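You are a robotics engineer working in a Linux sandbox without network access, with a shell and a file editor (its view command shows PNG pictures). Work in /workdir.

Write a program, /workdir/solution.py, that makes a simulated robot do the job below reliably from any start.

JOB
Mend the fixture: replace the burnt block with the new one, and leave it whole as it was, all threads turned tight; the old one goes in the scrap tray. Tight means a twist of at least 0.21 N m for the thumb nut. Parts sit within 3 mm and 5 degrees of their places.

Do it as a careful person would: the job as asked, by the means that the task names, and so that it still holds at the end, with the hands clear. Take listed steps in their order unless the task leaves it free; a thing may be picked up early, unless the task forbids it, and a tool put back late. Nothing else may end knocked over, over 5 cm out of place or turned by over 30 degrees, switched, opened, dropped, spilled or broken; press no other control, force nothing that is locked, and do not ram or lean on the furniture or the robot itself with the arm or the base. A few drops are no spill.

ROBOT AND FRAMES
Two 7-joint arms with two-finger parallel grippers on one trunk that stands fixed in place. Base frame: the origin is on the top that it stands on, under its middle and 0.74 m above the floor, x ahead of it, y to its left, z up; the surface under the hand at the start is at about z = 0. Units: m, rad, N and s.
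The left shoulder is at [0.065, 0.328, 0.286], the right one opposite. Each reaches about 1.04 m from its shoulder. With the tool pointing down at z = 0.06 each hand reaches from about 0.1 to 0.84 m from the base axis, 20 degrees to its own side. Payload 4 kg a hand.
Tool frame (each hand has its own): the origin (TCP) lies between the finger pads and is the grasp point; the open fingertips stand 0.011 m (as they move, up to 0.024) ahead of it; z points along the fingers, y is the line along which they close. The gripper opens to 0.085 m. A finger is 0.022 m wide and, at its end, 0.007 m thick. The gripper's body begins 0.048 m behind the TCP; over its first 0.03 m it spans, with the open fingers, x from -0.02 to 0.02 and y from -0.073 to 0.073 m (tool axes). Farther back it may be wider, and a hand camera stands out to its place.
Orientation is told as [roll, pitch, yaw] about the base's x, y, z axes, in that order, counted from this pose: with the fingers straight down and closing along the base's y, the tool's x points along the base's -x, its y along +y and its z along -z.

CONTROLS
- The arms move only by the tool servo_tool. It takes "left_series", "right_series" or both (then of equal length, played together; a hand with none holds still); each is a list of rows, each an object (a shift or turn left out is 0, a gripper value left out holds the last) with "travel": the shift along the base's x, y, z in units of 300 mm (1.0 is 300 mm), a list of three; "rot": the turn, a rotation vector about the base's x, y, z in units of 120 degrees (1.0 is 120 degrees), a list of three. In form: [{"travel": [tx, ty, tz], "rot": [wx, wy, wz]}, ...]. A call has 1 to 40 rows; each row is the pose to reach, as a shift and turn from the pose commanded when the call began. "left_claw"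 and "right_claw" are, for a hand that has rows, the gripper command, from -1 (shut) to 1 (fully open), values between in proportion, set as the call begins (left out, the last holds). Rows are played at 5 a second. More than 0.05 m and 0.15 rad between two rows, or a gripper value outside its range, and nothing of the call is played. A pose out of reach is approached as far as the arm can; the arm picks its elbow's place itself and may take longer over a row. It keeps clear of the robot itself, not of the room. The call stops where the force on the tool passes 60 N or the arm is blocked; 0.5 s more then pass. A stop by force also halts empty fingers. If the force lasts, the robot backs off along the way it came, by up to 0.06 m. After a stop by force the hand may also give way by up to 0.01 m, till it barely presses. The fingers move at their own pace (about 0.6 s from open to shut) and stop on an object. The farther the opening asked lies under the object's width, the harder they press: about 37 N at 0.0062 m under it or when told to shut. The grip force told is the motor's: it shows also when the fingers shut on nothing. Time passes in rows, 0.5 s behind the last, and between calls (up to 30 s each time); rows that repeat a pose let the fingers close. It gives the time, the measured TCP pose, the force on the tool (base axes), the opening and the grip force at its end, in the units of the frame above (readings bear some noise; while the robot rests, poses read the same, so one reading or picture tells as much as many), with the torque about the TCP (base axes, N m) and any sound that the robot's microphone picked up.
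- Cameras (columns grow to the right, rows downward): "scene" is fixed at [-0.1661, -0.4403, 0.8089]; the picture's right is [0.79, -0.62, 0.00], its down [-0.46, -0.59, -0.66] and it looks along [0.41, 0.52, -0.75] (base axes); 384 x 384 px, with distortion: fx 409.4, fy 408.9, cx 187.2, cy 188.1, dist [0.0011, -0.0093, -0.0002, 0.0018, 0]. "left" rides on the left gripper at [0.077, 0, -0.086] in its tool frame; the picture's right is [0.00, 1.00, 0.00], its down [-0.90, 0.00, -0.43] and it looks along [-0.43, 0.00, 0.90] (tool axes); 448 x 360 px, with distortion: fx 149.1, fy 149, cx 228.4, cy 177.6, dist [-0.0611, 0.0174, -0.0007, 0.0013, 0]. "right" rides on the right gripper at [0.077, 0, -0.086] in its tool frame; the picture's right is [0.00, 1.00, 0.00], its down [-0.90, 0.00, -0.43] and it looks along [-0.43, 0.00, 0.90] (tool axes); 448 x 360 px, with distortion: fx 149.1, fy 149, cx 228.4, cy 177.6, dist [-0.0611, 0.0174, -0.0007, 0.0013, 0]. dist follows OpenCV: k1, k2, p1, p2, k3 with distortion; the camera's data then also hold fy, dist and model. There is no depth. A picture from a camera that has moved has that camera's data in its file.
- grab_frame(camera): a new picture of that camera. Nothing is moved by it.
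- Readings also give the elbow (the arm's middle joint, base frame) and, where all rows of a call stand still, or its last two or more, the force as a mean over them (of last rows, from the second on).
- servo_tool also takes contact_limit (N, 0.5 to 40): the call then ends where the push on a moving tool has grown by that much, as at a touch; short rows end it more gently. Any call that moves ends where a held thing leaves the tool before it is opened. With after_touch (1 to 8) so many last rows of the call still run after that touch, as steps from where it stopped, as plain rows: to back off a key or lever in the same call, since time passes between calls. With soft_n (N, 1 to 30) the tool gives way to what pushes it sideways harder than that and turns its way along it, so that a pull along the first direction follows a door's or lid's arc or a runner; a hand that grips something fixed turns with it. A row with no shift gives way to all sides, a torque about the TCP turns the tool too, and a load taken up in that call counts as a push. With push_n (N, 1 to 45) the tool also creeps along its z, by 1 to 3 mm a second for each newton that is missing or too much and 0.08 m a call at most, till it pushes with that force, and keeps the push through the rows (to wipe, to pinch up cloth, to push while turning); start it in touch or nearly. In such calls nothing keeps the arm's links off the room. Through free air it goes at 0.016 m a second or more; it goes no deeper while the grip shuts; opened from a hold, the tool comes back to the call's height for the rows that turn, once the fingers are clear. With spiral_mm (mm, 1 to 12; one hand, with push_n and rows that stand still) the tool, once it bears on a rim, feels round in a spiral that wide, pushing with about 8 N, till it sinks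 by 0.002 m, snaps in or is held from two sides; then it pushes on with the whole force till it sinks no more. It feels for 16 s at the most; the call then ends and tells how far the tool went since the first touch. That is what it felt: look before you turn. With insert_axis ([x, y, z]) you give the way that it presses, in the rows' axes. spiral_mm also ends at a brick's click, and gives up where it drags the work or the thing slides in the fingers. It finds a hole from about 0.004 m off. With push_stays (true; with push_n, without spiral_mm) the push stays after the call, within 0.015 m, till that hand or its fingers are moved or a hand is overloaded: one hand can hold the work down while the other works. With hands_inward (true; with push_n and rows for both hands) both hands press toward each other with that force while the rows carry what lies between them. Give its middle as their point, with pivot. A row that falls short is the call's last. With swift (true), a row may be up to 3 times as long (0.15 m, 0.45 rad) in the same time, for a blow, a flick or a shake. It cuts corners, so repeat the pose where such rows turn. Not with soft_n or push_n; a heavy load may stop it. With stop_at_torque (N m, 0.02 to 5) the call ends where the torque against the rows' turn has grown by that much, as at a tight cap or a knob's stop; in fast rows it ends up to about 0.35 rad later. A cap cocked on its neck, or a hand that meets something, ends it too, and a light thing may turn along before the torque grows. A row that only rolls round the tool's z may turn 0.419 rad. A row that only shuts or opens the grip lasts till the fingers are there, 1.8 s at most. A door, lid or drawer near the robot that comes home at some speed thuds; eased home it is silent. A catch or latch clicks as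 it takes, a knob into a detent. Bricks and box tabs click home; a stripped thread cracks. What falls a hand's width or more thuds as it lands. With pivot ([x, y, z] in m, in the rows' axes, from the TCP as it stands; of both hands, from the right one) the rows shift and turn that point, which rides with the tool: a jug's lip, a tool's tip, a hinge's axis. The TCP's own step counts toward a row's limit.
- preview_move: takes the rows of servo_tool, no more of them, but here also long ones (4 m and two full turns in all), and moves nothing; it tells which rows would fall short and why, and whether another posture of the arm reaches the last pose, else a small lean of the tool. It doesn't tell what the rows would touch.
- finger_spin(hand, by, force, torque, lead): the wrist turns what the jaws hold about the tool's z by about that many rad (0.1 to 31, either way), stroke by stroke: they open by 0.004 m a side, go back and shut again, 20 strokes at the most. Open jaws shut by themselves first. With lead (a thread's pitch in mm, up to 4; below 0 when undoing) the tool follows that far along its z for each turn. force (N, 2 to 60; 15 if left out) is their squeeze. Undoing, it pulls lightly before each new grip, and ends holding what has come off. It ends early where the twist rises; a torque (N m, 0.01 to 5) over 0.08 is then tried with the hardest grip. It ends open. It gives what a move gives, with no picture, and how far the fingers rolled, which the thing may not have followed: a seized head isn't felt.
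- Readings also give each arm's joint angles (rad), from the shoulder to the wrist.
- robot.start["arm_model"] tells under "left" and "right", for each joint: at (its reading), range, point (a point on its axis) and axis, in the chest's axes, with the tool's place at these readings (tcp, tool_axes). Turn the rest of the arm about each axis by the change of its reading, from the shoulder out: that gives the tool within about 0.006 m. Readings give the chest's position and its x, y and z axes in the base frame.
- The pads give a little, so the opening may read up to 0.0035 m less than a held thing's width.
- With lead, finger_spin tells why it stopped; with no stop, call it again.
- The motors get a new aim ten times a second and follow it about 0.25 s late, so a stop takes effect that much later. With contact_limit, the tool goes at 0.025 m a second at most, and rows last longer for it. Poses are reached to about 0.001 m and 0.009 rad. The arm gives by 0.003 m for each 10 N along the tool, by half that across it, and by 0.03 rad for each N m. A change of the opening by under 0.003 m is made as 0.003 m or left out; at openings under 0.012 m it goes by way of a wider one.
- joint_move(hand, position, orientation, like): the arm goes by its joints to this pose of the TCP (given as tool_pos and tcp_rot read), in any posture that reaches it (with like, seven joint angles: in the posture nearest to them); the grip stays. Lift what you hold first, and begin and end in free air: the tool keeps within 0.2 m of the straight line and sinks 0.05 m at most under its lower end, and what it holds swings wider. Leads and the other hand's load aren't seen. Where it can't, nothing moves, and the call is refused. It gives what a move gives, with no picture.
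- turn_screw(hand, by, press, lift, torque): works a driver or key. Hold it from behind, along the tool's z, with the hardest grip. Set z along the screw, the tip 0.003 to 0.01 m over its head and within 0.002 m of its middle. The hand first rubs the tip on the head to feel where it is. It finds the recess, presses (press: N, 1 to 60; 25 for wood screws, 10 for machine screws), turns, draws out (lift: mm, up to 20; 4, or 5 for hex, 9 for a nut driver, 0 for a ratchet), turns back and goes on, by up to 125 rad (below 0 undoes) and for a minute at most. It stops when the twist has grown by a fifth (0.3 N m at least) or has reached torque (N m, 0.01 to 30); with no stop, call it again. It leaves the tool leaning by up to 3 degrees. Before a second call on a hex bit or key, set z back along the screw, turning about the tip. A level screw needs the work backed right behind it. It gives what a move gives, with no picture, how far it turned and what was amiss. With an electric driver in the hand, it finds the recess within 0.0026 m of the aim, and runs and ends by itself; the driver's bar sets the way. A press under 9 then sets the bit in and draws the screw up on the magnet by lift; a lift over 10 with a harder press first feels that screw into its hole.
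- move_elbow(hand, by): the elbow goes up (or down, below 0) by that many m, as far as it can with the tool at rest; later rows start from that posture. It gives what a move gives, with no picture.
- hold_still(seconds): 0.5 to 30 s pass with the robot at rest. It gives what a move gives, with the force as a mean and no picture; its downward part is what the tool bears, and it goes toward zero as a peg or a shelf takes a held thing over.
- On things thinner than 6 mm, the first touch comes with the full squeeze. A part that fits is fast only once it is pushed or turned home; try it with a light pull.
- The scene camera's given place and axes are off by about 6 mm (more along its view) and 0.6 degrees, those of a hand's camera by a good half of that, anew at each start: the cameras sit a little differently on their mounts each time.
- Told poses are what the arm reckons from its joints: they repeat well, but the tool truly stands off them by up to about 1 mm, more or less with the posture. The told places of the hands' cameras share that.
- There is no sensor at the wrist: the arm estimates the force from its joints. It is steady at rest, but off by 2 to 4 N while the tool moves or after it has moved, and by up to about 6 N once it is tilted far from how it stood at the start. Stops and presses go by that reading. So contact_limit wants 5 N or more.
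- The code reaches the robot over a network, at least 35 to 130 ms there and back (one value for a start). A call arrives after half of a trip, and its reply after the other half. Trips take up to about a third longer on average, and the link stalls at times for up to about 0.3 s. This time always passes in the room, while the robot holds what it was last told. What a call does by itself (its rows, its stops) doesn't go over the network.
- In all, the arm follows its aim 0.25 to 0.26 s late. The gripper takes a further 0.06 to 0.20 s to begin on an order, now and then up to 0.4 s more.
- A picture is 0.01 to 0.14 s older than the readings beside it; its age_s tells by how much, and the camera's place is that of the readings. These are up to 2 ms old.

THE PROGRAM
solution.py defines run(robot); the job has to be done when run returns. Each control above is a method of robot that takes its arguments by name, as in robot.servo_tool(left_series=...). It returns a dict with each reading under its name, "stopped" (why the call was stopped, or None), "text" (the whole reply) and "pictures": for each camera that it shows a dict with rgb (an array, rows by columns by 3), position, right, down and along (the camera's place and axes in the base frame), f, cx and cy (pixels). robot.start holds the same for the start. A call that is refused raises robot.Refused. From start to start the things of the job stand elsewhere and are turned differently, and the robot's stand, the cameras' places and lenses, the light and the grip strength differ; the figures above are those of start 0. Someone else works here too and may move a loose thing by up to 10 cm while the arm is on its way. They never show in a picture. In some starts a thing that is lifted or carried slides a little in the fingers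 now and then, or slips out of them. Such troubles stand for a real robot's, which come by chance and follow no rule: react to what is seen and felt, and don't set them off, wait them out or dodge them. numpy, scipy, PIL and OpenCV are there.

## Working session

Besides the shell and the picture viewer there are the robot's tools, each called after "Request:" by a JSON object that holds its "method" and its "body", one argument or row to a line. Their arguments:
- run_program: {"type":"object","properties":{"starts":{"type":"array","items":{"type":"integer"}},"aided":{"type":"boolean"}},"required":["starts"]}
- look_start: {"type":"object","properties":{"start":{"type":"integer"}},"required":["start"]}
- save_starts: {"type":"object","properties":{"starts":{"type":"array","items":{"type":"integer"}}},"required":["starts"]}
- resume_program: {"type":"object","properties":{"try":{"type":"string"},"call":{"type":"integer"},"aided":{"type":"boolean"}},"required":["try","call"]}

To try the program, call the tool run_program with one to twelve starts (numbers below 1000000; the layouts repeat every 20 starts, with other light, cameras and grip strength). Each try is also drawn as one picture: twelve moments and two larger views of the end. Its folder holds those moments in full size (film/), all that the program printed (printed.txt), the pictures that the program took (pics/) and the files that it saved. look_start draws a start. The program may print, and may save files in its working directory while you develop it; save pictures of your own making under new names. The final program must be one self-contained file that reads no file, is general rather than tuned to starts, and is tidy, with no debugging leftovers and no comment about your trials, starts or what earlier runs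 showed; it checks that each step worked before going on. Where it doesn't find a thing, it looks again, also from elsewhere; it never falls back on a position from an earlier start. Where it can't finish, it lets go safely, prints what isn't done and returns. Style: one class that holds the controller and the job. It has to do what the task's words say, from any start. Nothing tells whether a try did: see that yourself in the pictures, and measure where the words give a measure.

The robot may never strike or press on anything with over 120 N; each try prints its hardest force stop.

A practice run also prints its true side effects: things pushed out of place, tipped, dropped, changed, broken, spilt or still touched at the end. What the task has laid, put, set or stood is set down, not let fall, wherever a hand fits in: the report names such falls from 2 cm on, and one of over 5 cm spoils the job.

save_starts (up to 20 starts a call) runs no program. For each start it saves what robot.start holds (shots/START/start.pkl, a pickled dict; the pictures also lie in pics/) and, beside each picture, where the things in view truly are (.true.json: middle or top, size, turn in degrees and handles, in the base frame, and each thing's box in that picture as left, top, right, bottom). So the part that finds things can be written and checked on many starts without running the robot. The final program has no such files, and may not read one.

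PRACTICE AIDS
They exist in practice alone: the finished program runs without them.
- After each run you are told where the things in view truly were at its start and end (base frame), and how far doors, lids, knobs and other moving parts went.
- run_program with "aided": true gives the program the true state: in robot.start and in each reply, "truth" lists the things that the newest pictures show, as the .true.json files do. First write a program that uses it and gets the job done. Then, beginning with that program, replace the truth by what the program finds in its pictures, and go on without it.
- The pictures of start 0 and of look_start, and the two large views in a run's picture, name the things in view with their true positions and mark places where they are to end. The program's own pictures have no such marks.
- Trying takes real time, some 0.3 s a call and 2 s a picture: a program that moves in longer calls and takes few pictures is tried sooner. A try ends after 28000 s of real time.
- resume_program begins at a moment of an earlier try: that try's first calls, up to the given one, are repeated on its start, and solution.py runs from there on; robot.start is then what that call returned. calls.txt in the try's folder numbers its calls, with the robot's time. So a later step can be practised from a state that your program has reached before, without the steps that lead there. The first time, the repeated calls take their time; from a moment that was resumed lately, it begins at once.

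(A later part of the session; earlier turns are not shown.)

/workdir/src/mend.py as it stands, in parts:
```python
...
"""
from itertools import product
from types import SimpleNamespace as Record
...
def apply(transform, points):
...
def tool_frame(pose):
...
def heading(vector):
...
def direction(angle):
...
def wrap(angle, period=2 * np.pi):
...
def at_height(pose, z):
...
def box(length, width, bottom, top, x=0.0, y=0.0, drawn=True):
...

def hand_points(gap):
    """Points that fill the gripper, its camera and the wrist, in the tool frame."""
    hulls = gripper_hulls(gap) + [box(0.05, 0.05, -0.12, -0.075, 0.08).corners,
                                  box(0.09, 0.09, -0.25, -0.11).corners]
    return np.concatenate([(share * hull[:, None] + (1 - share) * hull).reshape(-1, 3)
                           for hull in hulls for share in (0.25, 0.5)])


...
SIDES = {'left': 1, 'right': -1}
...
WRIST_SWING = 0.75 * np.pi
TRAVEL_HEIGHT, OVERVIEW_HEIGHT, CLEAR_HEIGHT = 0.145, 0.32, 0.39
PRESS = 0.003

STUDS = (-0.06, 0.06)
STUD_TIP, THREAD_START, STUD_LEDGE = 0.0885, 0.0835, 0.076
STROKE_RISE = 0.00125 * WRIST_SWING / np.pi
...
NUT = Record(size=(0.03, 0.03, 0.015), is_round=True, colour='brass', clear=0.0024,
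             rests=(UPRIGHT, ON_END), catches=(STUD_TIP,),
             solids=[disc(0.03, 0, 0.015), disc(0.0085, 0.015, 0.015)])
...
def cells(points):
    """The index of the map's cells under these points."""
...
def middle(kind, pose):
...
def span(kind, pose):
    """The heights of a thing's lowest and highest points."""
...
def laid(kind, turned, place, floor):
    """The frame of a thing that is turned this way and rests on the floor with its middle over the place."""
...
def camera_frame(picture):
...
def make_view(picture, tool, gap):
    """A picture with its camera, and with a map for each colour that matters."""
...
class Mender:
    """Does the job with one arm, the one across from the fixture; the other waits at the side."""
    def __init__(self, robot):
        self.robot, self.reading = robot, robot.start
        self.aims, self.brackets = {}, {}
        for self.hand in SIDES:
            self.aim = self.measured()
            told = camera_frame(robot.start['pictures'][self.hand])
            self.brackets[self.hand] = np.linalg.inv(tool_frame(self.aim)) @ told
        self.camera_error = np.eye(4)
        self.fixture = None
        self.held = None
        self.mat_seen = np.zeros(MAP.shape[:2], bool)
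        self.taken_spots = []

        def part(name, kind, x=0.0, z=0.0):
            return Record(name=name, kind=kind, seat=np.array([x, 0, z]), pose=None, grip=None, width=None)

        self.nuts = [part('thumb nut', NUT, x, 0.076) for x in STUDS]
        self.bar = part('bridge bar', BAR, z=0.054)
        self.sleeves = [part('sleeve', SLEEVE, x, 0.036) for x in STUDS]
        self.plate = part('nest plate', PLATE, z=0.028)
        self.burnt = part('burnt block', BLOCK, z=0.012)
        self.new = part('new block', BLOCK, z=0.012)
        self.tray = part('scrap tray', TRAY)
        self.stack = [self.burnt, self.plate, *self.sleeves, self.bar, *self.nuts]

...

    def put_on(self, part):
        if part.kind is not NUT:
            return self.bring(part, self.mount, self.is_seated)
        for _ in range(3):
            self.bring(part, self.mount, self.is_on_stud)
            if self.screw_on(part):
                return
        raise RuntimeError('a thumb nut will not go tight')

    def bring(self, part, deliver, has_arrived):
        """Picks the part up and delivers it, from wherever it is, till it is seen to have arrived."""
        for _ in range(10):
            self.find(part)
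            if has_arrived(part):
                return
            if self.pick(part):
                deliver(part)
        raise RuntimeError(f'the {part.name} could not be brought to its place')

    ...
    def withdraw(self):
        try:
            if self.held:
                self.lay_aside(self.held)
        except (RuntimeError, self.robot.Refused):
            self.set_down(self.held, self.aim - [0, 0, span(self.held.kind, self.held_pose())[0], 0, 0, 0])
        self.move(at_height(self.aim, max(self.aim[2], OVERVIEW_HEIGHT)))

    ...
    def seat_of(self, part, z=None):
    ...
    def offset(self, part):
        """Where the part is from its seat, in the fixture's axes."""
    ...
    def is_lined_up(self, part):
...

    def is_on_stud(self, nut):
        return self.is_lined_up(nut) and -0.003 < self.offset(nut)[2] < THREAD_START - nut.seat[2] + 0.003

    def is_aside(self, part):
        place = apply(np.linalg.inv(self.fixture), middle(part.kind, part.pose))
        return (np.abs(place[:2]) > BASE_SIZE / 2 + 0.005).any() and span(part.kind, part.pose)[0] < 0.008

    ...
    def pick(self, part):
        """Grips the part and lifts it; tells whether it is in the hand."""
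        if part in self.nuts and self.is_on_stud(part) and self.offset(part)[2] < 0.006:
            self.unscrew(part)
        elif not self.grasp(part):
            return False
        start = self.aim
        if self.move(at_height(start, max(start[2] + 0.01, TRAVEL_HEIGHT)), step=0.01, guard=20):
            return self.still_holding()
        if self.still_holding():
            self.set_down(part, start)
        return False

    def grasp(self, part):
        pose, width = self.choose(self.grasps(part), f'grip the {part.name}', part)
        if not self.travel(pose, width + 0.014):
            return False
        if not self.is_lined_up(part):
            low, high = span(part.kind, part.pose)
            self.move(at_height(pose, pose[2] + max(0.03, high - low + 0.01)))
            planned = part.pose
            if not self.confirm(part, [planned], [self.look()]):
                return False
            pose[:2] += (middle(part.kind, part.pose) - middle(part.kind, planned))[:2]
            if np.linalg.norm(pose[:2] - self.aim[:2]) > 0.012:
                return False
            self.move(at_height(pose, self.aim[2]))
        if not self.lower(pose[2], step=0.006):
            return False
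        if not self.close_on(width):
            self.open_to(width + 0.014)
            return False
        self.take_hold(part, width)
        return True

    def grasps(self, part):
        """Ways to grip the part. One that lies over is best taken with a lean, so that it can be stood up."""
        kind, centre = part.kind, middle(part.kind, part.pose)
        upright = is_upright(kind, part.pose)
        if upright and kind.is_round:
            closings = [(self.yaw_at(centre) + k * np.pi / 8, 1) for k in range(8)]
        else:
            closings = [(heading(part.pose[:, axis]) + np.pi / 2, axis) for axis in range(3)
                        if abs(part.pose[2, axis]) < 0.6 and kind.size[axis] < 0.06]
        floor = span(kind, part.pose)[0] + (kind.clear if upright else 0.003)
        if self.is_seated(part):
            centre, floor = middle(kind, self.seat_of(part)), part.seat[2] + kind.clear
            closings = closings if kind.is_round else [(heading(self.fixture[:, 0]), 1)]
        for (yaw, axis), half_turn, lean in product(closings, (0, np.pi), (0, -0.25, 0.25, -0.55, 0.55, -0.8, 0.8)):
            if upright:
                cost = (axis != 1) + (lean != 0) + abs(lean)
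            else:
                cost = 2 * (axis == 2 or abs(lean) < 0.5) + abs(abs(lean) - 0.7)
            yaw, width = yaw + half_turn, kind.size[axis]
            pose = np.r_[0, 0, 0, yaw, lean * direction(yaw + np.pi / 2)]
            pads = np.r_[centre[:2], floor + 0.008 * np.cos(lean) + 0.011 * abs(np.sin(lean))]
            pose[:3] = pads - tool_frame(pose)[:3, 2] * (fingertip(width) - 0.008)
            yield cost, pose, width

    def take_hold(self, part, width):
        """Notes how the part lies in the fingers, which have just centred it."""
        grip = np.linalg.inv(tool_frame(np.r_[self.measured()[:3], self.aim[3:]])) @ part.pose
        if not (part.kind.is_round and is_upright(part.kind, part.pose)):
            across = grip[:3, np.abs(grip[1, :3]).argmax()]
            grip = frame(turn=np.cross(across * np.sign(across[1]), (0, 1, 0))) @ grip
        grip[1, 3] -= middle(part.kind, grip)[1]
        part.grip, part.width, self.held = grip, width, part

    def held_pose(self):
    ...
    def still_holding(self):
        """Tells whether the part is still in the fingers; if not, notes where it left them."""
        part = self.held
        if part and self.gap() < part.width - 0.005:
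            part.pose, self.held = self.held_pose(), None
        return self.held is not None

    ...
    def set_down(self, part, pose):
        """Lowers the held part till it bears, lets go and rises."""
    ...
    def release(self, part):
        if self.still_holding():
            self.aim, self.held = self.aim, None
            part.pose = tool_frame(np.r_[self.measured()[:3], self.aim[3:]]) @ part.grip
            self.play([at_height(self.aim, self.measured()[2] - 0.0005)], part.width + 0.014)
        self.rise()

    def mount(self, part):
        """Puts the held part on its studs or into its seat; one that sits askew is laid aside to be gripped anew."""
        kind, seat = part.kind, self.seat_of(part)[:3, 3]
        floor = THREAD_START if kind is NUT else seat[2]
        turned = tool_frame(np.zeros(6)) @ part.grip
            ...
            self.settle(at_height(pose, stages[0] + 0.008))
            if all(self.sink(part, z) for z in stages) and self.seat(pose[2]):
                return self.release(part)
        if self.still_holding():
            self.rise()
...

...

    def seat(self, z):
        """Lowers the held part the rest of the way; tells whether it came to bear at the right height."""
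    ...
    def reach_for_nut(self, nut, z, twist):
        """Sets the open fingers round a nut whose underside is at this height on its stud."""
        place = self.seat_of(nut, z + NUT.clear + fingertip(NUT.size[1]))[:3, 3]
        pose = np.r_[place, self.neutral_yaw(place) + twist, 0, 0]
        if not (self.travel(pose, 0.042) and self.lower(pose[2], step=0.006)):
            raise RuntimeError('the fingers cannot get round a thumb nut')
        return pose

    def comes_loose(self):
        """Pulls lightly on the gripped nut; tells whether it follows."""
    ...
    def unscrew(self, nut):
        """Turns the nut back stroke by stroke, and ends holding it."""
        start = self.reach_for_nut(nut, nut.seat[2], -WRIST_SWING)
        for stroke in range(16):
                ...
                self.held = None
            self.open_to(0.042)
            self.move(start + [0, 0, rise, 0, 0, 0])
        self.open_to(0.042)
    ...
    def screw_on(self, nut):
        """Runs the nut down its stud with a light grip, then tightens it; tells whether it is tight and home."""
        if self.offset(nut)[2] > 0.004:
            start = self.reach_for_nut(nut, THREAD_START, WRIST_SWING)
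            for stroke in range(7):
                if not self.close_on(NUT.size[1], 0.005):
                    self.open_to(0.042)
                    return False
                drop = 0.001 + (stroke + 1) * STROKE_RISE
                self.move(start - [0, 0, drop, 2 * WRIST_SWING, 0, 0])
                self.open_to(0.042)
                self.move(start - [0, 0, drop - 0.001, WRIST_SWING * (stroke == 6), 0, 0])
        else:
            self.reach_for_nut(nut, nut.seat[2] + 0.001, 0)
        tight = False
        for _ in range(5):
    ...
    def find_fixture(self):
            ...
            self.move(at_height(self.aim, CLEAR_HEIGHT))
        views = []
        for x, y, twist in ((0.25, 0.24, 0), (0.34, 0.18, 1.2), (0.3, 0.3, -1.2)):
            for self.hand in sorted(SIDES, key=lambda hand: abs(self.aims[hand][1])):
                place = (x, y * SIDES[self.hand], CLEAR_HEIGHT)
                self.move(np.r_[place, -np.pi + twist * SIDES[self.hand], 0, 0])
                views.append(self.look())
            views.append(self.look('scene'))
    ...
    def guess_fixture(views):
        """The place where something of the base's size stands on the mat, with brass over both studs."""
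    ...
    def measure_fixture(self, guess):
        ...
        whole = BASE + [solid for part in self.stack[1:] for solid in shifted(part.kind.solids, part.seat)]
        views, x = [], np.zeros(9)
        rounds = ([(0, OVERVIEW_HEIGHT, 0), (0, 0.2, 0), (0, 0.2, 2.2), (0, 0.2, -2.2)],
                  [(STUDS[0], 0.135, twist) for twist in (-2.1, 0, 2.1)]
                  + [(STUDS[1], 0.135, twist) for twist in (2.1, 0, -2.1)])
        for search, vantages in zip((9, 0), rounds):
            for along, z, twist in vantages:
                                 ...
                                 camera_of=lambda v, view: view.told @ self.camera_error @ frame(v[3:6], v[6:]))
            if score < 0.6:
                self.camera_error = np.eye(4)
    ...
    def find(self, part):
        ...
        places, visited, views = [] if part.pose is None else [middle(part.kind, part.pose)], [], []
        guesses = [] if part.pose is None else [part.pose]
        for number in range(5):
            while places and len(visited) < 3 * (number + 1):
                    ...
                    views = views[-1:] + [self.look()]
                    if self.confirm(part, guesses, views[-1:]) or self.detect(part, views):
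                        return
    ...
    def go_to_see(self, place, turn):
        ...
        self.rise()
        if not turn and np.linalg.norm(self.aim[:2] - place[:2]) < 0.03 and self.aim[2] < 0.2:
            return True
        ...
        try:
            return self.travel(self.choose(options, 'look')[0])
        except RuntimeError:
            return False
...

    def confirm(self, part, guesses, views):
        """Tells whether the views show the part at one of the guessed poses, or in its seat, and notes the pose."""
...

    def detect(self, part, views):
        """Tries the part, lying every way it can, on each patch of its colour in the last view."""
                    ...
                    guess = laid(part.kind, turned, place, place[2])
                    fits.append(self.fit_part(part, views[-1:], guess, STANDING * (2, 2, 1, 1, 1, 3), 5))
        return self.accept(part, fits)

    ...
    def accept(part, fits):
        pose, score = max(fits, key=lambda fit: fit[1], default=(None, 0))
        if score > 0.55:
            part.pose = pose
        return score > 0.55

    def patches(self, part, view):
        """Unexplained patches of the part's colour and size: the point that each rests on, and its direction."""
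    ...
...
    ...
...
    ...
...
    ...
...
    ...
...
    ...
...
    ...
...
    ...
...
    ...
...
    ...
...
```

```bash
            for floor in (0, 0.004, 0.012, 0.036, 0.076):
                place = eye[:2] + (centre - eye[:2]) * (eye[2] - floor - 0.7 * kind.size[2]) / (eye[2] - level)
                if abs(heights[cells(place)] - floor) < 0.003:
                    found.append((np.r_[place, floor], along))
        return found

    # ------------------------------------------------------------ room to work in

    def heights(self, without):
        """A map of the heights of all known things."""
        heights = np.zeros(MAP.shape[:2], np.float32)
        for hull in sorted(hulls_of(self.things(without)), key=lambda hull: hull[:, 2].max()):
            outline = cv2.convexHull(np.round((hull[:, :2] - MAP_CORNER) / CELL * 16).astype(np.int32))
            cv2.fillConvexPoly(heights, outline, float(hull[:, 2].max()), shift=4)
        return heights

    def obstacles(self):
        """A map of what is neither mat nor known, and too broad to be a lead; it may be tall."""
        known = distance_from(self.heights([self.held]) > 0) < 0.025
        return cv2.morphologyEx((~self.mat_seen & ~known).astype(np.uint8), cv2.MORPH_OPEN, brush(13))

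    def free_spots(self, part):
        """Spots of bare mat near the fixture that leave room for the hand: cost, place and the tool's yaws."""
        heights = self.heights([part])
        used = ~self.mat_seen | (heights > 0)
        for hull in self.taken_spots:
            used[cells(hull)] = True
        bare, room = distance_from(used), distance_from(self.obstacles())
        places = MAP[::4, ::4].reshape(-1, 2)
        reach = np.linalg.norm(places - self.shoulder()[:2], axis=1)
        places = places[(reach > 0.28) & (reach < 0.6)]
        way = np.min([room[cells(places + share * (self.fixture[:2, 3] - places))] for share in (0, 0.25, 0.5)], 0)
        common = (np.linalg.norm(places - self.fixture[:2, 3], axis=1) + 6 * np.maximum(0, 0.11 - room[cells(places)])
                  + 6 * np.maximum(0, 0.07 - way)
                  + 6 * np.maximum(0, 0.09 - distance_from(heights > 0.04)[cells(places)]))
        length, width = part.kind.size[:2]
        for along in heading(self.fixture[:, 0]) + np.arange(1 if length < 0.1 else 4) * np.pi / 4:
            ends = [places + k * direction(along) * (length - width) / 2 for k in np.linspace(-1, 1, 5)]
            margin = np.min([bare[cells(end)] for end in ends], 0) - width / 2
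            costs = np.where(margin > 0.012, common + 12 * np.maximum(0, 0.035 - margin), np.inf)
            yaws = self.yaw_for(part, along) + np.arange(0, 2 * np.pi, np.pi / 4 if length < 0.1 else np.pi)
            for _ in range(6):
                if np.isfinite(costs.min()):
                    spot = places[costs.argmin()]
                    yield 4 * costs.min(), spot, yaws
                    costs[np.linalg.norm(places - spot, axis=1) < 0.03] = np.inf

    def spot_is_free(self, part, pose):
        """Looks whether the mat is still bare where the held part is to lie."""
        view = self.look()
        footprint = np.zeros(MAP.shape[:2], np.uint8)
        corners = np.concatenate(hulls_of([(part.kind.solids, pose)]))
        cv2.fillConvexPoly(footprint, cv2.convexHull(np.stack(cells(corners)[::-1], 1).astype(np.int32)), 1)
        shown = view.open * (1 - cv2.dilate(silhouette(view, hulls_of(self.things())), brush(15)))
        covered = (from_above(view, shown * (1 - view.colours['mat']), 0) > 0.7) & (distance_from(footprint) < 0.008)
        if covered.sum() > 6:
            self.taken_spots.append(MAP[covered])
        return covered.sum() <= 6

    def choose(self, options, purpose, target=None):
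        """Of (cost, pose, width in the fingers), the best at which the hand is clear and that the arm reaches."""
        heights, obstacles = self.heights([target, self.held]), self.obstacles()
        ranked = []
        for cost, pose, width in options:
            tool = tool_frame(pose)
            twist = wrap(pose[3] - self.neutral_yaw(pose))
            pose[3] = self.neutral_yaw(pose) + twist
            reach = np.linalg.norm(apply(tool, (0, 0, -WRIST_BEHIND_TCP)) - self.shoulder())
            if abs(twist) < WRIST_SWING + 0.1 and 0.25 < reach < 0.73:
                points = apply(tool, hand_points(min(width + 0.014, 0.085)))
                if (points[:, 2] - heights[cells(points)]).min() > 0:
                    crowding = obstacles[cells(points[points[:, 2] < 0.27])].sum() / len(points)
                    effort = 0.1 * abs(twist) + 0.1 * abs(pose[3] - self.aim[3])
                    ranked.append((cost + effort + 20 * crowding, pose, width))
        for _, pose, width in sorted(ranked, key=lambda option: option[0])[:30]:
            if self.can_reach(pose):
                return pose, width
        raise RuntimeError(f'there is no room to {purpose}')

    # ------------------------------------------------------------ the arm

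    @property
    def aim(self):
        """The pose that the hand in use was last told to take."""
        return self.aims[self.hand]

    @aim.setter
    def aim(self, pose):
        self.aims[self.hand] = np.array(pose, float)

    def shoulder(self):
        return SHOULDER * (1, SIDES[self.hand], 1)

    def neutral_yaw(self, place):
        """The tool's yaw at this place with the wrist in the middle of its range."""
        return heading(place[:2] - self.shoulder()[:2]) - np.pi

    def yaw_at(self, place):
        """The tool's yaw at this place with the wrist as it is."""
        return self.neutral_yaw(place) + self.aim[3] - self.neutral_yaw(self.aim)

    def gap(self):
        return self.reading[self.hand + '_finger_gap']

    def measured(self):
        place = np.array(self.reading[self.hand + '_tool_pos'])
        turned = Rotation.from_euler('xyz', self.reading[self.hand + '_tcp_rot']).as_matrix()
        tilt = tilt_of(turned[:, 2])
        yaw = heading(frame(turn=(*tilt, 0))[:3, :3].T @ turned[:, 0])
        wound = self.neutral_yaw(place) + self.reading[self.hand + '_joint angles'][6]
        return np.r_[place, wound + wrap(yaw - wound), tilt]

    def lag(self):
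        """How far the tool stands above its aim, as it does when it bears on something."""
        return self.measured()[2] - self.aim[2]

    def rows(self, poses):
        start, rows, last = tool_frame(self.aim)[:3, :3], [], np.zeros(3)
        for pose in poses:
            turn = Rotation.from_matrix(tool_frame(pose)[:3, :3] @ start.T).as_rotvec()
            axis = turn if np.linalg.norm(turn) > 1e-6 else last
            full_turn = axis * 2 * np.pi / max(np.linalg.norm(axis), 1e-9)
            last = min((turn + k * full_turn for k in (0, -1, 1)), key=lambda v: np.linalg.norm(v - last))
            rows.append({'travel': ((pose[:3] - self.aim[:3]) / 0.3).tolist(),
                         'rot': (last / np.radians(120)).tolist()})
        return {self.hand + '_series': rows}

    def can_reach(self, pose):
        over = at_height(pose, max(pose[2], TRAVEL_HEIGHT))
        path = [*np.linspace(self.aim, over, 7)[1:], *np.linspace(over, pose, 3)[1:]]
        return 'every row is in reach' in self.robot.preview_move(**self.rows(path))['text']

    def play(self, poses, gap=None, guard=None):
        """Runs the tool through the poses; tells whether it got to the last."""
        order = self.rows(poses)
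        if gap is not None:
            order[self.hand + '_claw'] = float(np.clip(gap / 0.085 * 2 - 1, -1, 1))
        if guard:
            order['contact_limit'] = guard
        self.reading = self.robot.servo_tool(**order)
        arrived = not self.reading['stopped'] and 'out of reach' not in self.reading['text']
        self.aim = poses[-1] if arrived else self.measured()
        return arrived

    def move(self, goal, gap=None, step=0.045, guard=None):
        """Moves the tool straight to the goal; tells whether it got there."""
        change = goal - self.aim
        if np.abs(change).max() < 1e-6 and gap is None:
            return True
        only_rolls = np.linalg.norm(change[:3]) < 0.004 and np.abs(np.r_[goal[4:], self.aim[4:]]).max() < 1e-6
        turn = (abs(change[3]) + np.linalg.norm(change[4:])) / (0.4 if only_rolls else 0.14)
        count = int(np.ceil(max(np.linalg.norm(change[:3]) / step, turn, 1)))
        path = np.linspace(self.aim, goal, count + 1)[1:]
        return all(self.play([*piece, piece[-1]], gap, guard) for piece in np.array_split(path, count // 39 + 1))

    def rise(self):
        if self.aim[2] < TRAVEL_HEIGHT - 0.002:
            self.move(at_height(self.aim, TRAVEL_HEIGHT), step=0.03)

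    def travel(self, pose, gap=None):
        """Goes, clear of the fixture, to stand over the pose."""
        self.rise()
        over = at_height(pose, max(pose[2], TRAVEL_HEIGHT))
        return self.move(at_height(over, max(over[2], self.aim[2])), gap) and self.move(over)

    def settle(self, pose):
        """Goes to the pose and takes out what the arm falls short by."""
        self.move(pose, step=0.006, guard=8)
        self.aim = self.measured()
        self.move(pose)

    def lower(self, z, step=0.003):
        """Lowers the tool gently to this height; tells whether it got there without bearing on anything."""
        for _ in range(4):
            if self.move(at_height(self.aim, z), step=step, guard=8):
                return self.lag() < PRESS / 2
            if self.held and not self.still_holding():
                return False
            self.move(at_height(self.aim, self.aim[2] - 0.0024))
            if self.lag() > 0.0012:
                return False
        return False

    def open_to(self, gap):
        self.play([self.aim], gap)

    def close_on(self, width, squeeze=0.0075):
        """Shuts the fingers; tells whether they stopped on something this wide."""
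        self.play([self.aim], width - squeeze)
        return width - min(squeeze - 0.001, 0.005) < self.gap() < width + 0.004


STANDING = np.array([0.005, 0.005, 0.0003, 0.002, 0.002, 0.1])


def run(robot):
    Mender(robot).run()
E
cat > dev/t_wb.py <<'E'
import sys,pickle; sys.path.insert(0,'src')
from mend import *
np.set_printoptions(precision=2,suppress=True,linewidth=200)
for s in [0,1,2,3,5,7,9,11,12,15,19]:
    L=pickle.load(open(f'runs/016_start{s}/log.pkl','rb')); o=[]
    for name,cam,pic,read,_ in L[4:9]:
        T=np.eye(4); T[:3,:3]=Rotation.from_euler('xyz',read[cam+'_tcp_rot']).as_matrix()@np.diag([-1.,1,-1]); T[:3,3]=read[cam+'_tool_pos']
        v=make_view(pic,T,0.085)
        g=v.image[cv2.erode(1-v.open,brush(15))>0]; c=g[np.ptp(g,axis=1)<8+0.3*g.mean(1)].mean(0); m=np.median(g,0)
        o.append([np.log(c[2]/c[0]),np.log(c[0]/c[1]),np.log(m[2]/m[0]),c[1]])
    print(s,np.mean(o,0),np.std(o,0))
E
python dev/t_wb.py
```

```text
0 [ 0.1  -0.14  0.12 42.15] [0.01 0.01 0.02 5.58]
1 [ 0.04 -0.06  0.05 42.6 ] [0.01 0.01 0.02 5.24]
2 [ 0.03 -0.08  0.04 38.37] [0.01 0.01 0.02 5.84]
3 [ 0.06 -0.08  0.07 38.31] [0.01 0.01 0.03 5.37]
5 [-0.01 -0.03 -0.01 48.34] [0.01 0.01 0.02 6.17]
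7 [-0.01 -0.03 -0.01 54.11] [0.01 0.01 0.02 5.57]
9 [-0.24  0.06 -0.24 38.65] [0.01 0.01 0.03 4.59]
11 [ 0.01 -0.04  0.02 40.89] [0.01 0.01 0.02 5.29]
12 [ 0.25 -0.17  0.28 40.69] [0.01 0.01 0.02 2.88]
15 [-0.04 -0.03 -0.03 42.25] [0.01 0.01 0.02 6.54]
19 [ 0.14 -0.12  0.16 45.75] [0.01 0.01 0.02 5.12]
```

```bash
cd /workdir; cat > dev/ed.py <<'E'
import sys
def edit(path, *pairs):
    s=open(path).read()
    for a,b in pairs:
        if isinstance(a,tuple):
            assert s.count(a[0])==1,('start',s.count(a[0]),a[0]); i=s.index(a[0]); j=s.index(a[1],i+1); s=s[:i]+b+s[j:]
        else:
            assert s.count(a)==1,(s.count(a),a); s=s.replace(a,b)
    open(path,'w').write(s)
E
cat > /tmp/e.py <<'E'
import sys; sys.path.insert(0,'dev')
from ed import edit
edit('src/mend.py',
("from itertools import product","from functools import lru_cache\nfrom itertools import product"),
("def hand_points(gap):","@lru_cache\ndef hand_points(gap):"),
("box(0.09, 0.09, -0.25, -0.11).corners]","box(0.09, 0.09, -0.36, -0.11).corners]"),
("STANDING = np.array([0.005, 0.005, 0.0003, 0.002, 0.002, 0.1])\n\n\n",""),
("PRESS = 0.003\n","PRESS = 0.003\nGOOD_FIT = 0.55\nAT_REST = np.array([0.005, 0.005, 0.0002, 0.002, 0.002, 0.1])\n"),
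("""        for self.hand in SIDES:
            self.aim = self.measured()
            told = camera_frame(robot.start['pictures'][self.hand])
            self.brackets[self.hand] = np.linalg.inv(tool_frame(self.aim)) @ told
""","""        for hand in SIDES:
            self.hand = hand
            self.aim = self.measured()
            self.brackets[hand] = np.linalg.inv(tool_frame(self.aim)) @ camera_frame(robot.start['pictures'][hand])
"""),
("pose=None, grip=None, width=None)","pose=None, grip=None, width=None,\n                          bedded=False)"),
(("    def put_on(self, part):","    def bring("),'''    def put_on(self, part):
        for _ in range(3):
            self.bring(part, self.mount, self.is_mounted)
            if part.kind is not NUT or self.screw_on(part):
                return
            part.bedded = False
        raise RuntimeError('a thumb nut will not go tight')

'''),
("""            self.set_down(self.held, self.aim - [0, 0, span(self.held.kind, self.held_pose())[0], 0, 0, 0])
""","""            self.lower(self.aim[2] - span(self.held.kind, self.held_pose())[0])
            self.release(self.held)
"""),
(("    def is_on_stud(","    def is_aside("),'''    def is_mounted(self, part):
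        """Tells whether the part was felt to go all the way down, and is seen to have stayed there."""
        return part.bedded and self.is_lined_up(part) and self.offset(part)[2] < (0.01 if part.kind is NUT else 0.003)

'''),
("if part in self.nuts and self.is_on_stud(part) and self.offset(part)[2] < 0.006:","if part.kind is NUT and self.is_lined_up(part) and part.pose[2, 3] < THREAD_START + 0.002:"),
("if not self.confirm(part, [planned], [self.look()]):","if not self.confirm(part, self.look()):"),
("(0, -0.25, 0.25, -0.55, 0.55, -0.8, 0.8)):","(0, -0.25, 0.25, -0.55, 0.55, 1.02)):"),
("cost = 2 * (axis == 2 or abs(lean) < 0.5) + abs(abs(lean) - 0.7)","cost = 0.5 * abs(lean) + 2 * (axis == 2 or lean not in (-0.55, 1.02))"),
("part.grip, part.width, self.held = grip, width, part","part.grip, part.width, part.bedded, self.held = grip, width, False, part"),
("""            part.pose, self.held = self.held_pose(), None
""","""            place = middle(part.kind, self.held_pose())
            part.pose = laid(part.kind, self.held_pose(), place, self.heights([part])[cells(place)])
            self.held = None
"""),
("            self.aim, self.held = self.aim, None\n","            self.held = None\n"),
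("""and self.seat(pose[2]):
                return self.release(part)""","""and self.bed(pose[2]):
                part.bedded = True
                return self.release(part)"""),
("    def seat(self, z):","    def bed(self, z):"),
(("        start = self.reach_for_nut(nut, nut.seat[2], -WRIST_SWING)","        self.open_to(0.042)\n        raise"),'''        to_go = max(THREAD_START - nut.pose[2, 3], 0)
        start = self.reach_for_nut(nut, THREAD_START - to_go, -WRIST_SWING)
        for stroke in range(1, 17):
            if not self.close_on(NUT.size[1]):
                break
            rise = min(stroke * STROKE_RISE, to_go + 0.001)
            self.move(start + [0, 0, rise, 2 * WRIST_SWING, 0, 0])
            if rise > to_go + 0.0005:
                nut.pose = self.seat_of(nut, THREAD_START)
                self.take_hold(nut, NUT.size[1])
                if self.comes_loose():
                    return
                self.held = None
            self.open_to(0.042)
            self.move(start + [0, 0, rise, 0, 0, 0])
'''),
(("        if self.offset(nut)[2] > 0.004:","        tight = False"),'''        start = self.reach_for_nut(nut, THREAD_START, WRIST_SWING)
        for stroke in range(1, 8):
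            gripped = self.close_on(NUT.size[1], 0.005)
            if gripped:
                self.move(start - [0, 0, stroke * STROKE_RISE + 0.001, 2 * WRIST_SWING, 0, 0])
            self.open_to(0.042)
            if not gripped:
                return False
            self.move(start - [0, 0, stroke * STROKE_RISE, WRIST_SWING * (stroke == 7), 0, 0])
'''),
("""        for self.hand in SIDES:
            self.move(at_height(self.aim, CLEAR_HEIGHT))
""","""        for hand in SIDES:
            self.hand = hand
            self.move(at_height(self.aim, CLEAR_HEIGHT))
"""),
("""            for self.hand in sorted(SIDES, key=lambda hand: abs(self.aims[hand][1])):
                place = (x, y * SIDES[self.hand], CLEAR_HEIGHT)
                self.move(np.r_[place, -np.pi + twist * SIDES[self.hand], 0, 0])
""","""            for hand in sorted(SIDES, key=lambda hand: self.aims[hand][1] * SIDES[hand]):
                self.hand = hand
                self.move(np.array([x, y * SIDES[hand], CLEAR_HEIGHT, twist * SIDES[hand] - np.pi, 0, 0]))
"""),
("""                pose = np.r_[place, self.neutral_yaw(place) + twist, 0, 0]
                self.move(at_height(pose, self.aim[2]))
                self.move(pose)
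""","""                self.move(np.r_[place, self.neutral_yaw(place) + twist, 0, 0])
"""),
("        guesses = [] if part.pose is None else [part.pose]\n",""),
("if self.confirm(part, guesses, views[-1:]) or self.detect(part, views):","if self.confirm(part, views[-1]) or self.detect(part, views):"),
(("        if not turn and np.linalg.norm(self.aim[:2]","        try:\n            return self.travel"),'''        if not turn and np.linalg.norm(self.aim[:2] - place[:2]) < 0.03 and self.aim[2] < 0.2 \\
                and np.linalg.norm(self.aim[4:]) < 0.3:
            return True
        shifts = [(0, 0)] + [far * direction(k * np.pi / 4) for far in (0.06, 0.12) for k in range(8)]
        options = []
        for k, shift, z in product(range(-3, 5), shifts, (TRAVEL_HEIGHT, 0.2, 0.26)):
            pose = np.r_[place[:2] + shift, z, self.yaw_at(place) + turn + k * np.pi / 4, 0, 0]
            x, y, depth = apply(np.linalg.inv(tool_frame(pose) @ self.brackets[self.hand]), place)
            if abs(x) < 0.7 * depth and -0.6 * depth < y < 0.08 * depth:
                options.append((0.3 * abs(k) * bool(turn) + 5 * np.hypot(*shift) + 8 * z, pose, 0.04))
'''),
(("    def confirm(self","    def detect("),'''    def confirm(self, part, view):
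        """Tells whether the view shows the part where it was last known, or else lined up with its seat."""
        if part.pose is None:
            return False
        guesses, leeway = [part.pose], 0.012
        if part is not self.tray and np.hypot(*self.offset(part)[:2]) < 0.012:
            heights = (part.seat[2], *(THREAD_START,) * (part.kind is NUT), *part.kind.catches)
            guesses, leeway = guesses + [self.seat_of(part, z) for z in heights], 0.0025
        for guess in guesses:
            pose, score = self.fit_part(part, [view], guess, AT_REST, 4 if leeway > 0.01 else 1)
            if score > GOOD_FIT and np.linalg.norm((pose - guess)[:3, 3]) < leeway:
                part.pose = pose
                return True
        return False

'''),
("STANDING * (2, 2, 1, 1, 1, 3)","AT_REST * (2, 2, 1, 1, 1, 3)"),
(("        return self.accept(part, fits)","    def patches("),'''        pose, score = max(fits, key=lambda fit: fit[1], default=(None, 0))
        if score > GOOD_FIT:
            part.pose = pose
        return score > GOOD_FIT

'''),
("if abs(twist) < WRIST_SWING + 0.1 and","if abs(twist) < WRIST_SWING + 0.1 - 0.9 * np.hypot(*pose[4:]) and"),
("hand_points(min(width + 0.014, 0.085))","hand_points(width + 0.014)"),
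)
E
python /tmp/e.py
cat > dev/hooks.py <<'E'


# ======== development logging (not part of the final program) ========
import pickle, time, copy, traceback
NAMES = {'sleeve': 'white sleeve'}
def f1(a, k=1000, d=1): return '[' + ' '.join(f'{x*k:.{d}f}' for x in np.ravel(a)) + ']'
class Dev(Mender):
    def __init__(self, robot):
        self.out = open('out.txt', 'w'); self.looks = []; self.truth = []; self.t0 = time.time(); self.depth = 0
        super().__init__(robot)
        grab = robot.grab_frame
        class R:
            def __getattr__(s, k): return getattr(robot, k)
            def grab_frame(s, **kw):
                r = grab(**kw); self.truth = r.get('truth') or []; self.pic = r['pictures'][kw['camera']]; return r
            def preview_move(s, **kw):
                r = robot.preview_move(**kw)
                if 'every row is in reach' not in r['text']: self.say('preview', r['text'][:150].replace('\n', ' '))
                return r
            def finger_spin(s, **kw):
                r = robot.finger_spin(**kw); self.say('SPIN', r['fingers rolled'], r['stopped'], r[self.hand + '_tool_pos'], self.extra(r)); return r
        self.robot = R()
    def say(self, *a): print(f"{self.reading['time']:6.1f}", ' ' * self.depth, *a, file=self.out, flush=True)
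    def extra(self, r): return [l for l in r['text'].split('\n') if not l.startswith(('left_', 'right_', 'chest', 'time', 'fingers rolled', 'strokes', 'stopped')) and 'allow a turn' not in l] or ''
    def play(self, poses, gap=None, guard=None):
        ok = super().play(poses, gap, guard); r, h = self.reading, self.hand
        m = self.measured()
        self.say('.', len(poses), 'to', f1(poses[-1][:3]), f1(poses[-1][3:], 1, 2), 'err', f1(m[:3] - poses[-1][:3]), f1(m[3:] - poses[-1][3:], 1000, 0), 'F', f1(r[h + '_contact_force'], 1, 0), 'gap', f1(self.gap()),
                 'q7', r[h + '_joint angles'][6], 'el', round(r[h + '_elbow'][2], 2), ('STOP ' + str(r['stopped'])) if not ok else '', self.extra(r))
        return ok
    def look(self, camera=None):
        v = super().look(camera)
        parts = [*self.stack, self.new, self.tray]
        self.looks.append(dict(cam=camera or self.hand, pic={k: x for k, x in self.pic.items() if k != 'rgb'}, tool=v.tool, gap=v.gap, truth=self.truth, aim=self.aim.copy(), fixture=self.fixture, error=self.camera_error,
                               parts=[(p.pose, p.grip, p.width, p is self.held) for p in parts], time=self.reading['time'], doing=getattr(self, 'doing', None), mat=np.packbits(self.mat_seen)))
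        self.say('LOOK', len(self.looks) - 1)
        return v
    def true_error(self, part, pose):
        ts = [t for t in self.truth if t['name'] == NAMES.get(part.name, part.name) and 'centre' in t]
        if not ts: return 'no truth'
        pts = apply(pose, np.concatenate([s.corners for s in part.kind.solids])); c = (pts.min(0) + pts.max(0)) / 2
        t = min(ts, key=lambda t: np.linalg.norm(c - t['centre']))
        return f"E {f1(c - t['centre'])} yaw {np.degrees(wrap(heading(pose[:, 0]) - np.radians(t['yaw']), np.pi)) * (not part.kind.is_round):.1f} tilt {np.degrees(np.arccos(min(1, abs(pose[2, 2])))):.0f}/{t['tilt']}"
    def fit_part(self, part, views, guess, *a, **k):
        pose, score = super().fit_part(part, views, guess, *a, **k)
        self.say('fit', part.name, f'{score:.2f}', 'at', f1(pose[:3, 3]), 'moved', f1((pose - guess)[:3, 3]), self.true_error(part, pose))
        return pose, score
    def measure_fixture(self, guess):
        self.say('guess', f1(guess[:2, 3]), round(np.degrees(heading(guess[:, 0])), 1))
        ok = super().measure_fixture(guess)
        if ok: self.say('FIXTURE', f1(self.fixture[:2, 3]), round(np.degrees(heading(self.fixture[:, 0])), 2), 'cam', f1(self.camera_error[:3, 3]), f1(np.degrees(cv2.Rodrigues(self.camera_error[:3, :3])[0]), 1, 2), self.true_error(self.bar, self.bar.pose))
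        return ok
def traced(name):
    inner = getattr(Dev, name)
    def outer(self, *a, **k):
        part = a[0] if a and hasattr(a[0], 'name') else None
        if part is not None: self.doing = (name, [p is part for p in (*self.stack, self.new, self.tray)].index(True))
        self.say('>', name, part.name if part is not None else ''); self.depth += 1
        try: r = inner(self, *a, **k)
        finally: self.depth -= 1
        if isinstance(r, (bool, np.bool_)) and not r: self.say('<', name, 'FALSE')
        return r
    setattr(Dev, name, outer)
for _n in 'take_off scrap put_on inspect withdraw pick lay_aside lay_in_tray set_down mount sink bed sits_true spot_is_free unscrew screw_on comes_loose find detect overview survey_table'.split(): traced(_n)
def run(robot):
    d = Dev(robot)
    try: d.run()
    except Exception:
        d.say('CRASH', traceback.format_exc()); print(traceback.format_exc()[-600:])
    d.say('END real', round(time.time() - d.t0))
    pickle.dump(d.looks, open('looks.pkl', 'wb'))
E
cat > dev/build.sh <<'E'
#!/bin/bash
cd /workdir; cat src/mend.py dev/hooks.py $@ > solution.py; python -c "import solution" && wc -l src/mend.py
E
chmod +x dev/build.sh; dev/build.sh
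cat > dev/t_guess.py <<'E'
import sys,pickle,json,glob,time; sys.path.insert(0,'src')
from mend import *
for s in [0,1,2,3,5,7,9,11,12,15,17,19]:
    L=pickle.load(open(f'runs/016_start{s}/log.pkl','rb')); V=[]
    for name,cam,pic,read,_ in L[:3]:
        T=None
        if cam!='scene':
            T=np.eye(4); T[:3,:3]=Rotation.from_euler('xyz',read[cam+'_tcp_rot']).as_matrix()@np.diag([-1.,1,-1]); T[:3,3]=read[cam+'_tool_pos']
        V.append(make_view(pic,T,0.085))
    c=np.array([t for t in sum([l[4] for l in L],[]) if t['name']=='bridge bar'][0]['centre'])
    t=time.time(); g=Mender.guess_fixture(V); print(s,np.round((g[:2,3]-c[:2])*1000,1),round(np.degrees(heading(g[:,0]))),round(time.time()-t,1))
E
python dev/t_guess.py
```

```text
1168 src/mend.py
0 [ 0. -5.] 90 0.7
1 [0.  2.5] 90 0.7
2 [2.5 0. ] 90 0.7
3 [0.  2.5] 90 0.7
5 [-5.  -2.5] 90 0.7
7 [12.5 -2.5] 90 0.7
9 [2.5 7.5] 90 0.7
11 [  0. -10.] 90 0.6
12 [2.5 7.5] 90 0.7
15 [12.5 -2.5] 90 0.7
17 [-2.5 -5. ] 90 0.6
19 [2.5 2.5] 90 0.6
```

```bash
cd /workdir; cat > /tmp/e.py <<'E'
import sys; sys.path.insert(0,'dev')
from ed import edit
edit('src/mend.py',
("rounds = ([(0, OVERVIEW_HEIGHT, 0), (0, 0.2, 0), (0, 0.2, 2.2), (0, 0.2, -2.2)],","rounds = ([(0, OVERVIEW_HEIGHT, 0)], [(0, 0.2, twist) for twist in (0, 2.2, -2.2)],"),
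("zip((9, 0), rounds)","zip((9, 7, 0), rounds)"),
("            if score < 0.6:","            if score < GOOD_FIT:"),
("views, x = [], np.zeros(9)","views = []"))
E
python /tmp/e.py; dev/build.sh
```

```text
1168 src/mend.py
```

Request:
{"method": "run_program", "body": {
  "starts": [0,3,17],
  "aided": true
}}

```text
start 0: the program ran to its end; ended at 430 s after 241 calls; force stops 0; side effects: none; picture: runs/017_start0/film.png
truly, at the start (base frame, m): new block middle [0.192, -0.017, 0.013], turned 38.0 degrees; nest plate middle [0.205, 0.13, 0.033], turned -90.0 degrees; bridge bar middle [0.205, 0.13, 0.065], turned -90.0 degrees; white sleeve middle [0.205, 0.19, 0.051], turned -90.0 degrees; white sleeve middle [0.205, 0.07, 0.051], turned -90.0 degrees; thumb nut middle [0.205, 0.19, 0.083], turned -90.0 degrees; thumb nut middle [0.205, 0.07, 0.083], turned -90.0 degrees; burnt block middle [0.205, 0.13, 0.025], turned -90.0 degrees; scrap tray top [0.145, -0.2, 0.004], turned -93.0 degrees; fixture leaflet middle [0.5, 0.174, 0.133], turned -84.0 degrees; scrap tray middle [0.145, -0.2, 0.014], turned -93.0 degrees
truly, at the end (base frame, m): new block middle [0.192, -0.017, 0.013], turned 38.0 degrees; nest plate middle [0.301, -0.169, 0.005], turned -45.0 degrees; bridge bar middle [0.04, 0.15, 0.011], turned -90.0 degrees; white sleeve middle [0.3, 0.17, 0.015], turned -86.0 degrees; white sleeve middle [0.23, -0.07, 0.015], turned -90.0 degrees; thumb nut middle [0.1, 0.13, 0.008], turned 98.0 degrees; thumb nut middle [0.27, -0.02, 0.008], turned 49.0 degrees; burnt block middle [0.205, 0.13, 0.025], turned -90.0 degrees; scrap tray top [0.145, -0.2, 0.004], turned -93.0 degrees; fixture leaflet middle [0.5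, 0.174, 0.133], turned -84.0 degrees
Stopped: the burnt block is not to be seen. Not done: put the burnt block in the tray; fit a new block; fit a nest plate; fit a sleeve; fit a sleeve; fit a bridge bar; fit a thumb nut; fit a thumb nut; check the finished job

start 3: the program ran to its end; ended at 74 s after 222 calls; force stops 0; side effects: none; picture: runs/017_start3/film.png
truly, at the start (base frame, m): new block middle [0.056, 0.165, 0.013], turned 140.0 degrees; nest plate middle [0.205, 0.13, 0.033], turned -90.0 degrees; bridge bar middle [0.205, 0.13, 0.065], turned -90.0 degrees; white sleeve middle [0.205, 0.19, 0.051], turned -90.0 degrees; white sleeve middle [0.205, 0.07, 0.051], turned -90.0 degrees; thumb nut middle [0.205, 0.19, 0.083], turned -90.0 degrees; thumb nut middle [0.205, 0.07, 0.083], turned -90.0 degrees; scrap tray top [0.154, -0.057, 0.004], turned -25.0 degrees; fixture leaflet middle [0.473, 0.202, 0.133], turned -75.0 degrees; scrap tray middle [0.154, -0.057, 0.014], turned -25.0 degrees
truly, at the end (base frame, m): new block middle [0.056, 0.165, 0.013], turned 140.0 degrees; nest plate middle [0.205, 0.13, 0.033], turned -90.0 degrees; bridge bar middle [0.205, 0.13, 0.065], turned -90.0 degrees; white sleeve middle [0.205, 0.19, 0.051], turned -90.0 degrees; white sleeve middle [0.205, 0.07, 0.051], turned -90.0 degrees; thumb nut middle [0.205, 0.19, 0.083], turned -90.0 degrees; thumb nut middle [0.205, 0.07, 0.083], turned -90.0 degrees; scrap tray top [0.154, -0.057, 0.004], turned -25.0 degrees; scrap tray middle [0.154, -0.057, 0.014], turned -25.0 degrees; fixture leaflet middle [0.473, 0.202, 0.133], turned -75.0 degrees
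Stopped: the thumb nut is not to be seen. Not done: take off a thumb nut; take off a thumb nut; take off a bridge bar; take off a sleeve; take off a sleeve; take off a nest plate; put the burnt block in the tray; fit a new block; fit a nest plate; fit a sleeve; fit a sleeve; fit a bridge bar; fit a thumb nut; fit a thumb nut; check the finished job

start 17: the program ran to its end; ended at 39 s after 60 calls; force stops 0; side effects: none; picture: runs/017_start17/film.png
truly, at the start (base frame, m): new block middle [0.282, -0.093, 0.013], turned 81.0 degrees; nest plate middle [0.195, -0.23, 0.033], turned 90.0 degrees; bridge bar middle [0.195, -0.23, 0.065], turned 90.0 degrees; white sleeve middle [0.195, -0.29, 0.051], turned 90.0 degrees; white sleeve middle [0.195, -0.17, 0.051], turned 90.0 degrees; thumb nut middle [0.195, -0.29, 0.083], turned 90.0 degrees; thumb nut middle [0.195, -0.17, 0.083], turned 90.0 degrees; scrap tray top [0.255, 0.1, 0.004], turned 87.0 degrees; scrap tray middle [0.255, 0.1, 0.014], turned 87.0 degrees
truly, at the end (base frame, m): new block middle [0.282, -0.093, 0.013], turned 81.0 degrees; nest plate middle [0.195, -0.23, 0.033], turned 90.0 degrees; bridge bar middle [0.195, -0.23, 0.065], turned 90.0 degrees; thumb nut middle [0.195, -0.29, 0.083], turned 90.0 degrees; thumb nut middle [0.195, -0.17, 0.083], turned 90.0 degrees; fixture leaflet middle [-0.102, -0.286, 0.133], turned 92.0 degrees; scrap tray middle [0.255, 0.1, 0.014], turned 87.0 degrees
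Stopped: the fingers cannot get round a thumb nut. Not done: take off a thumb nut; take off a thumb nut; take off a bridge bar; take off a sleeve; take off a sleeve; take off a nest plate; put the burnt block in the tray; fit a new block; fit a nest plate; fit a sleeve; fit a sleeve; fit a bridge bar; fit a thumb nut; fit a thumb nut; check the finished job
```

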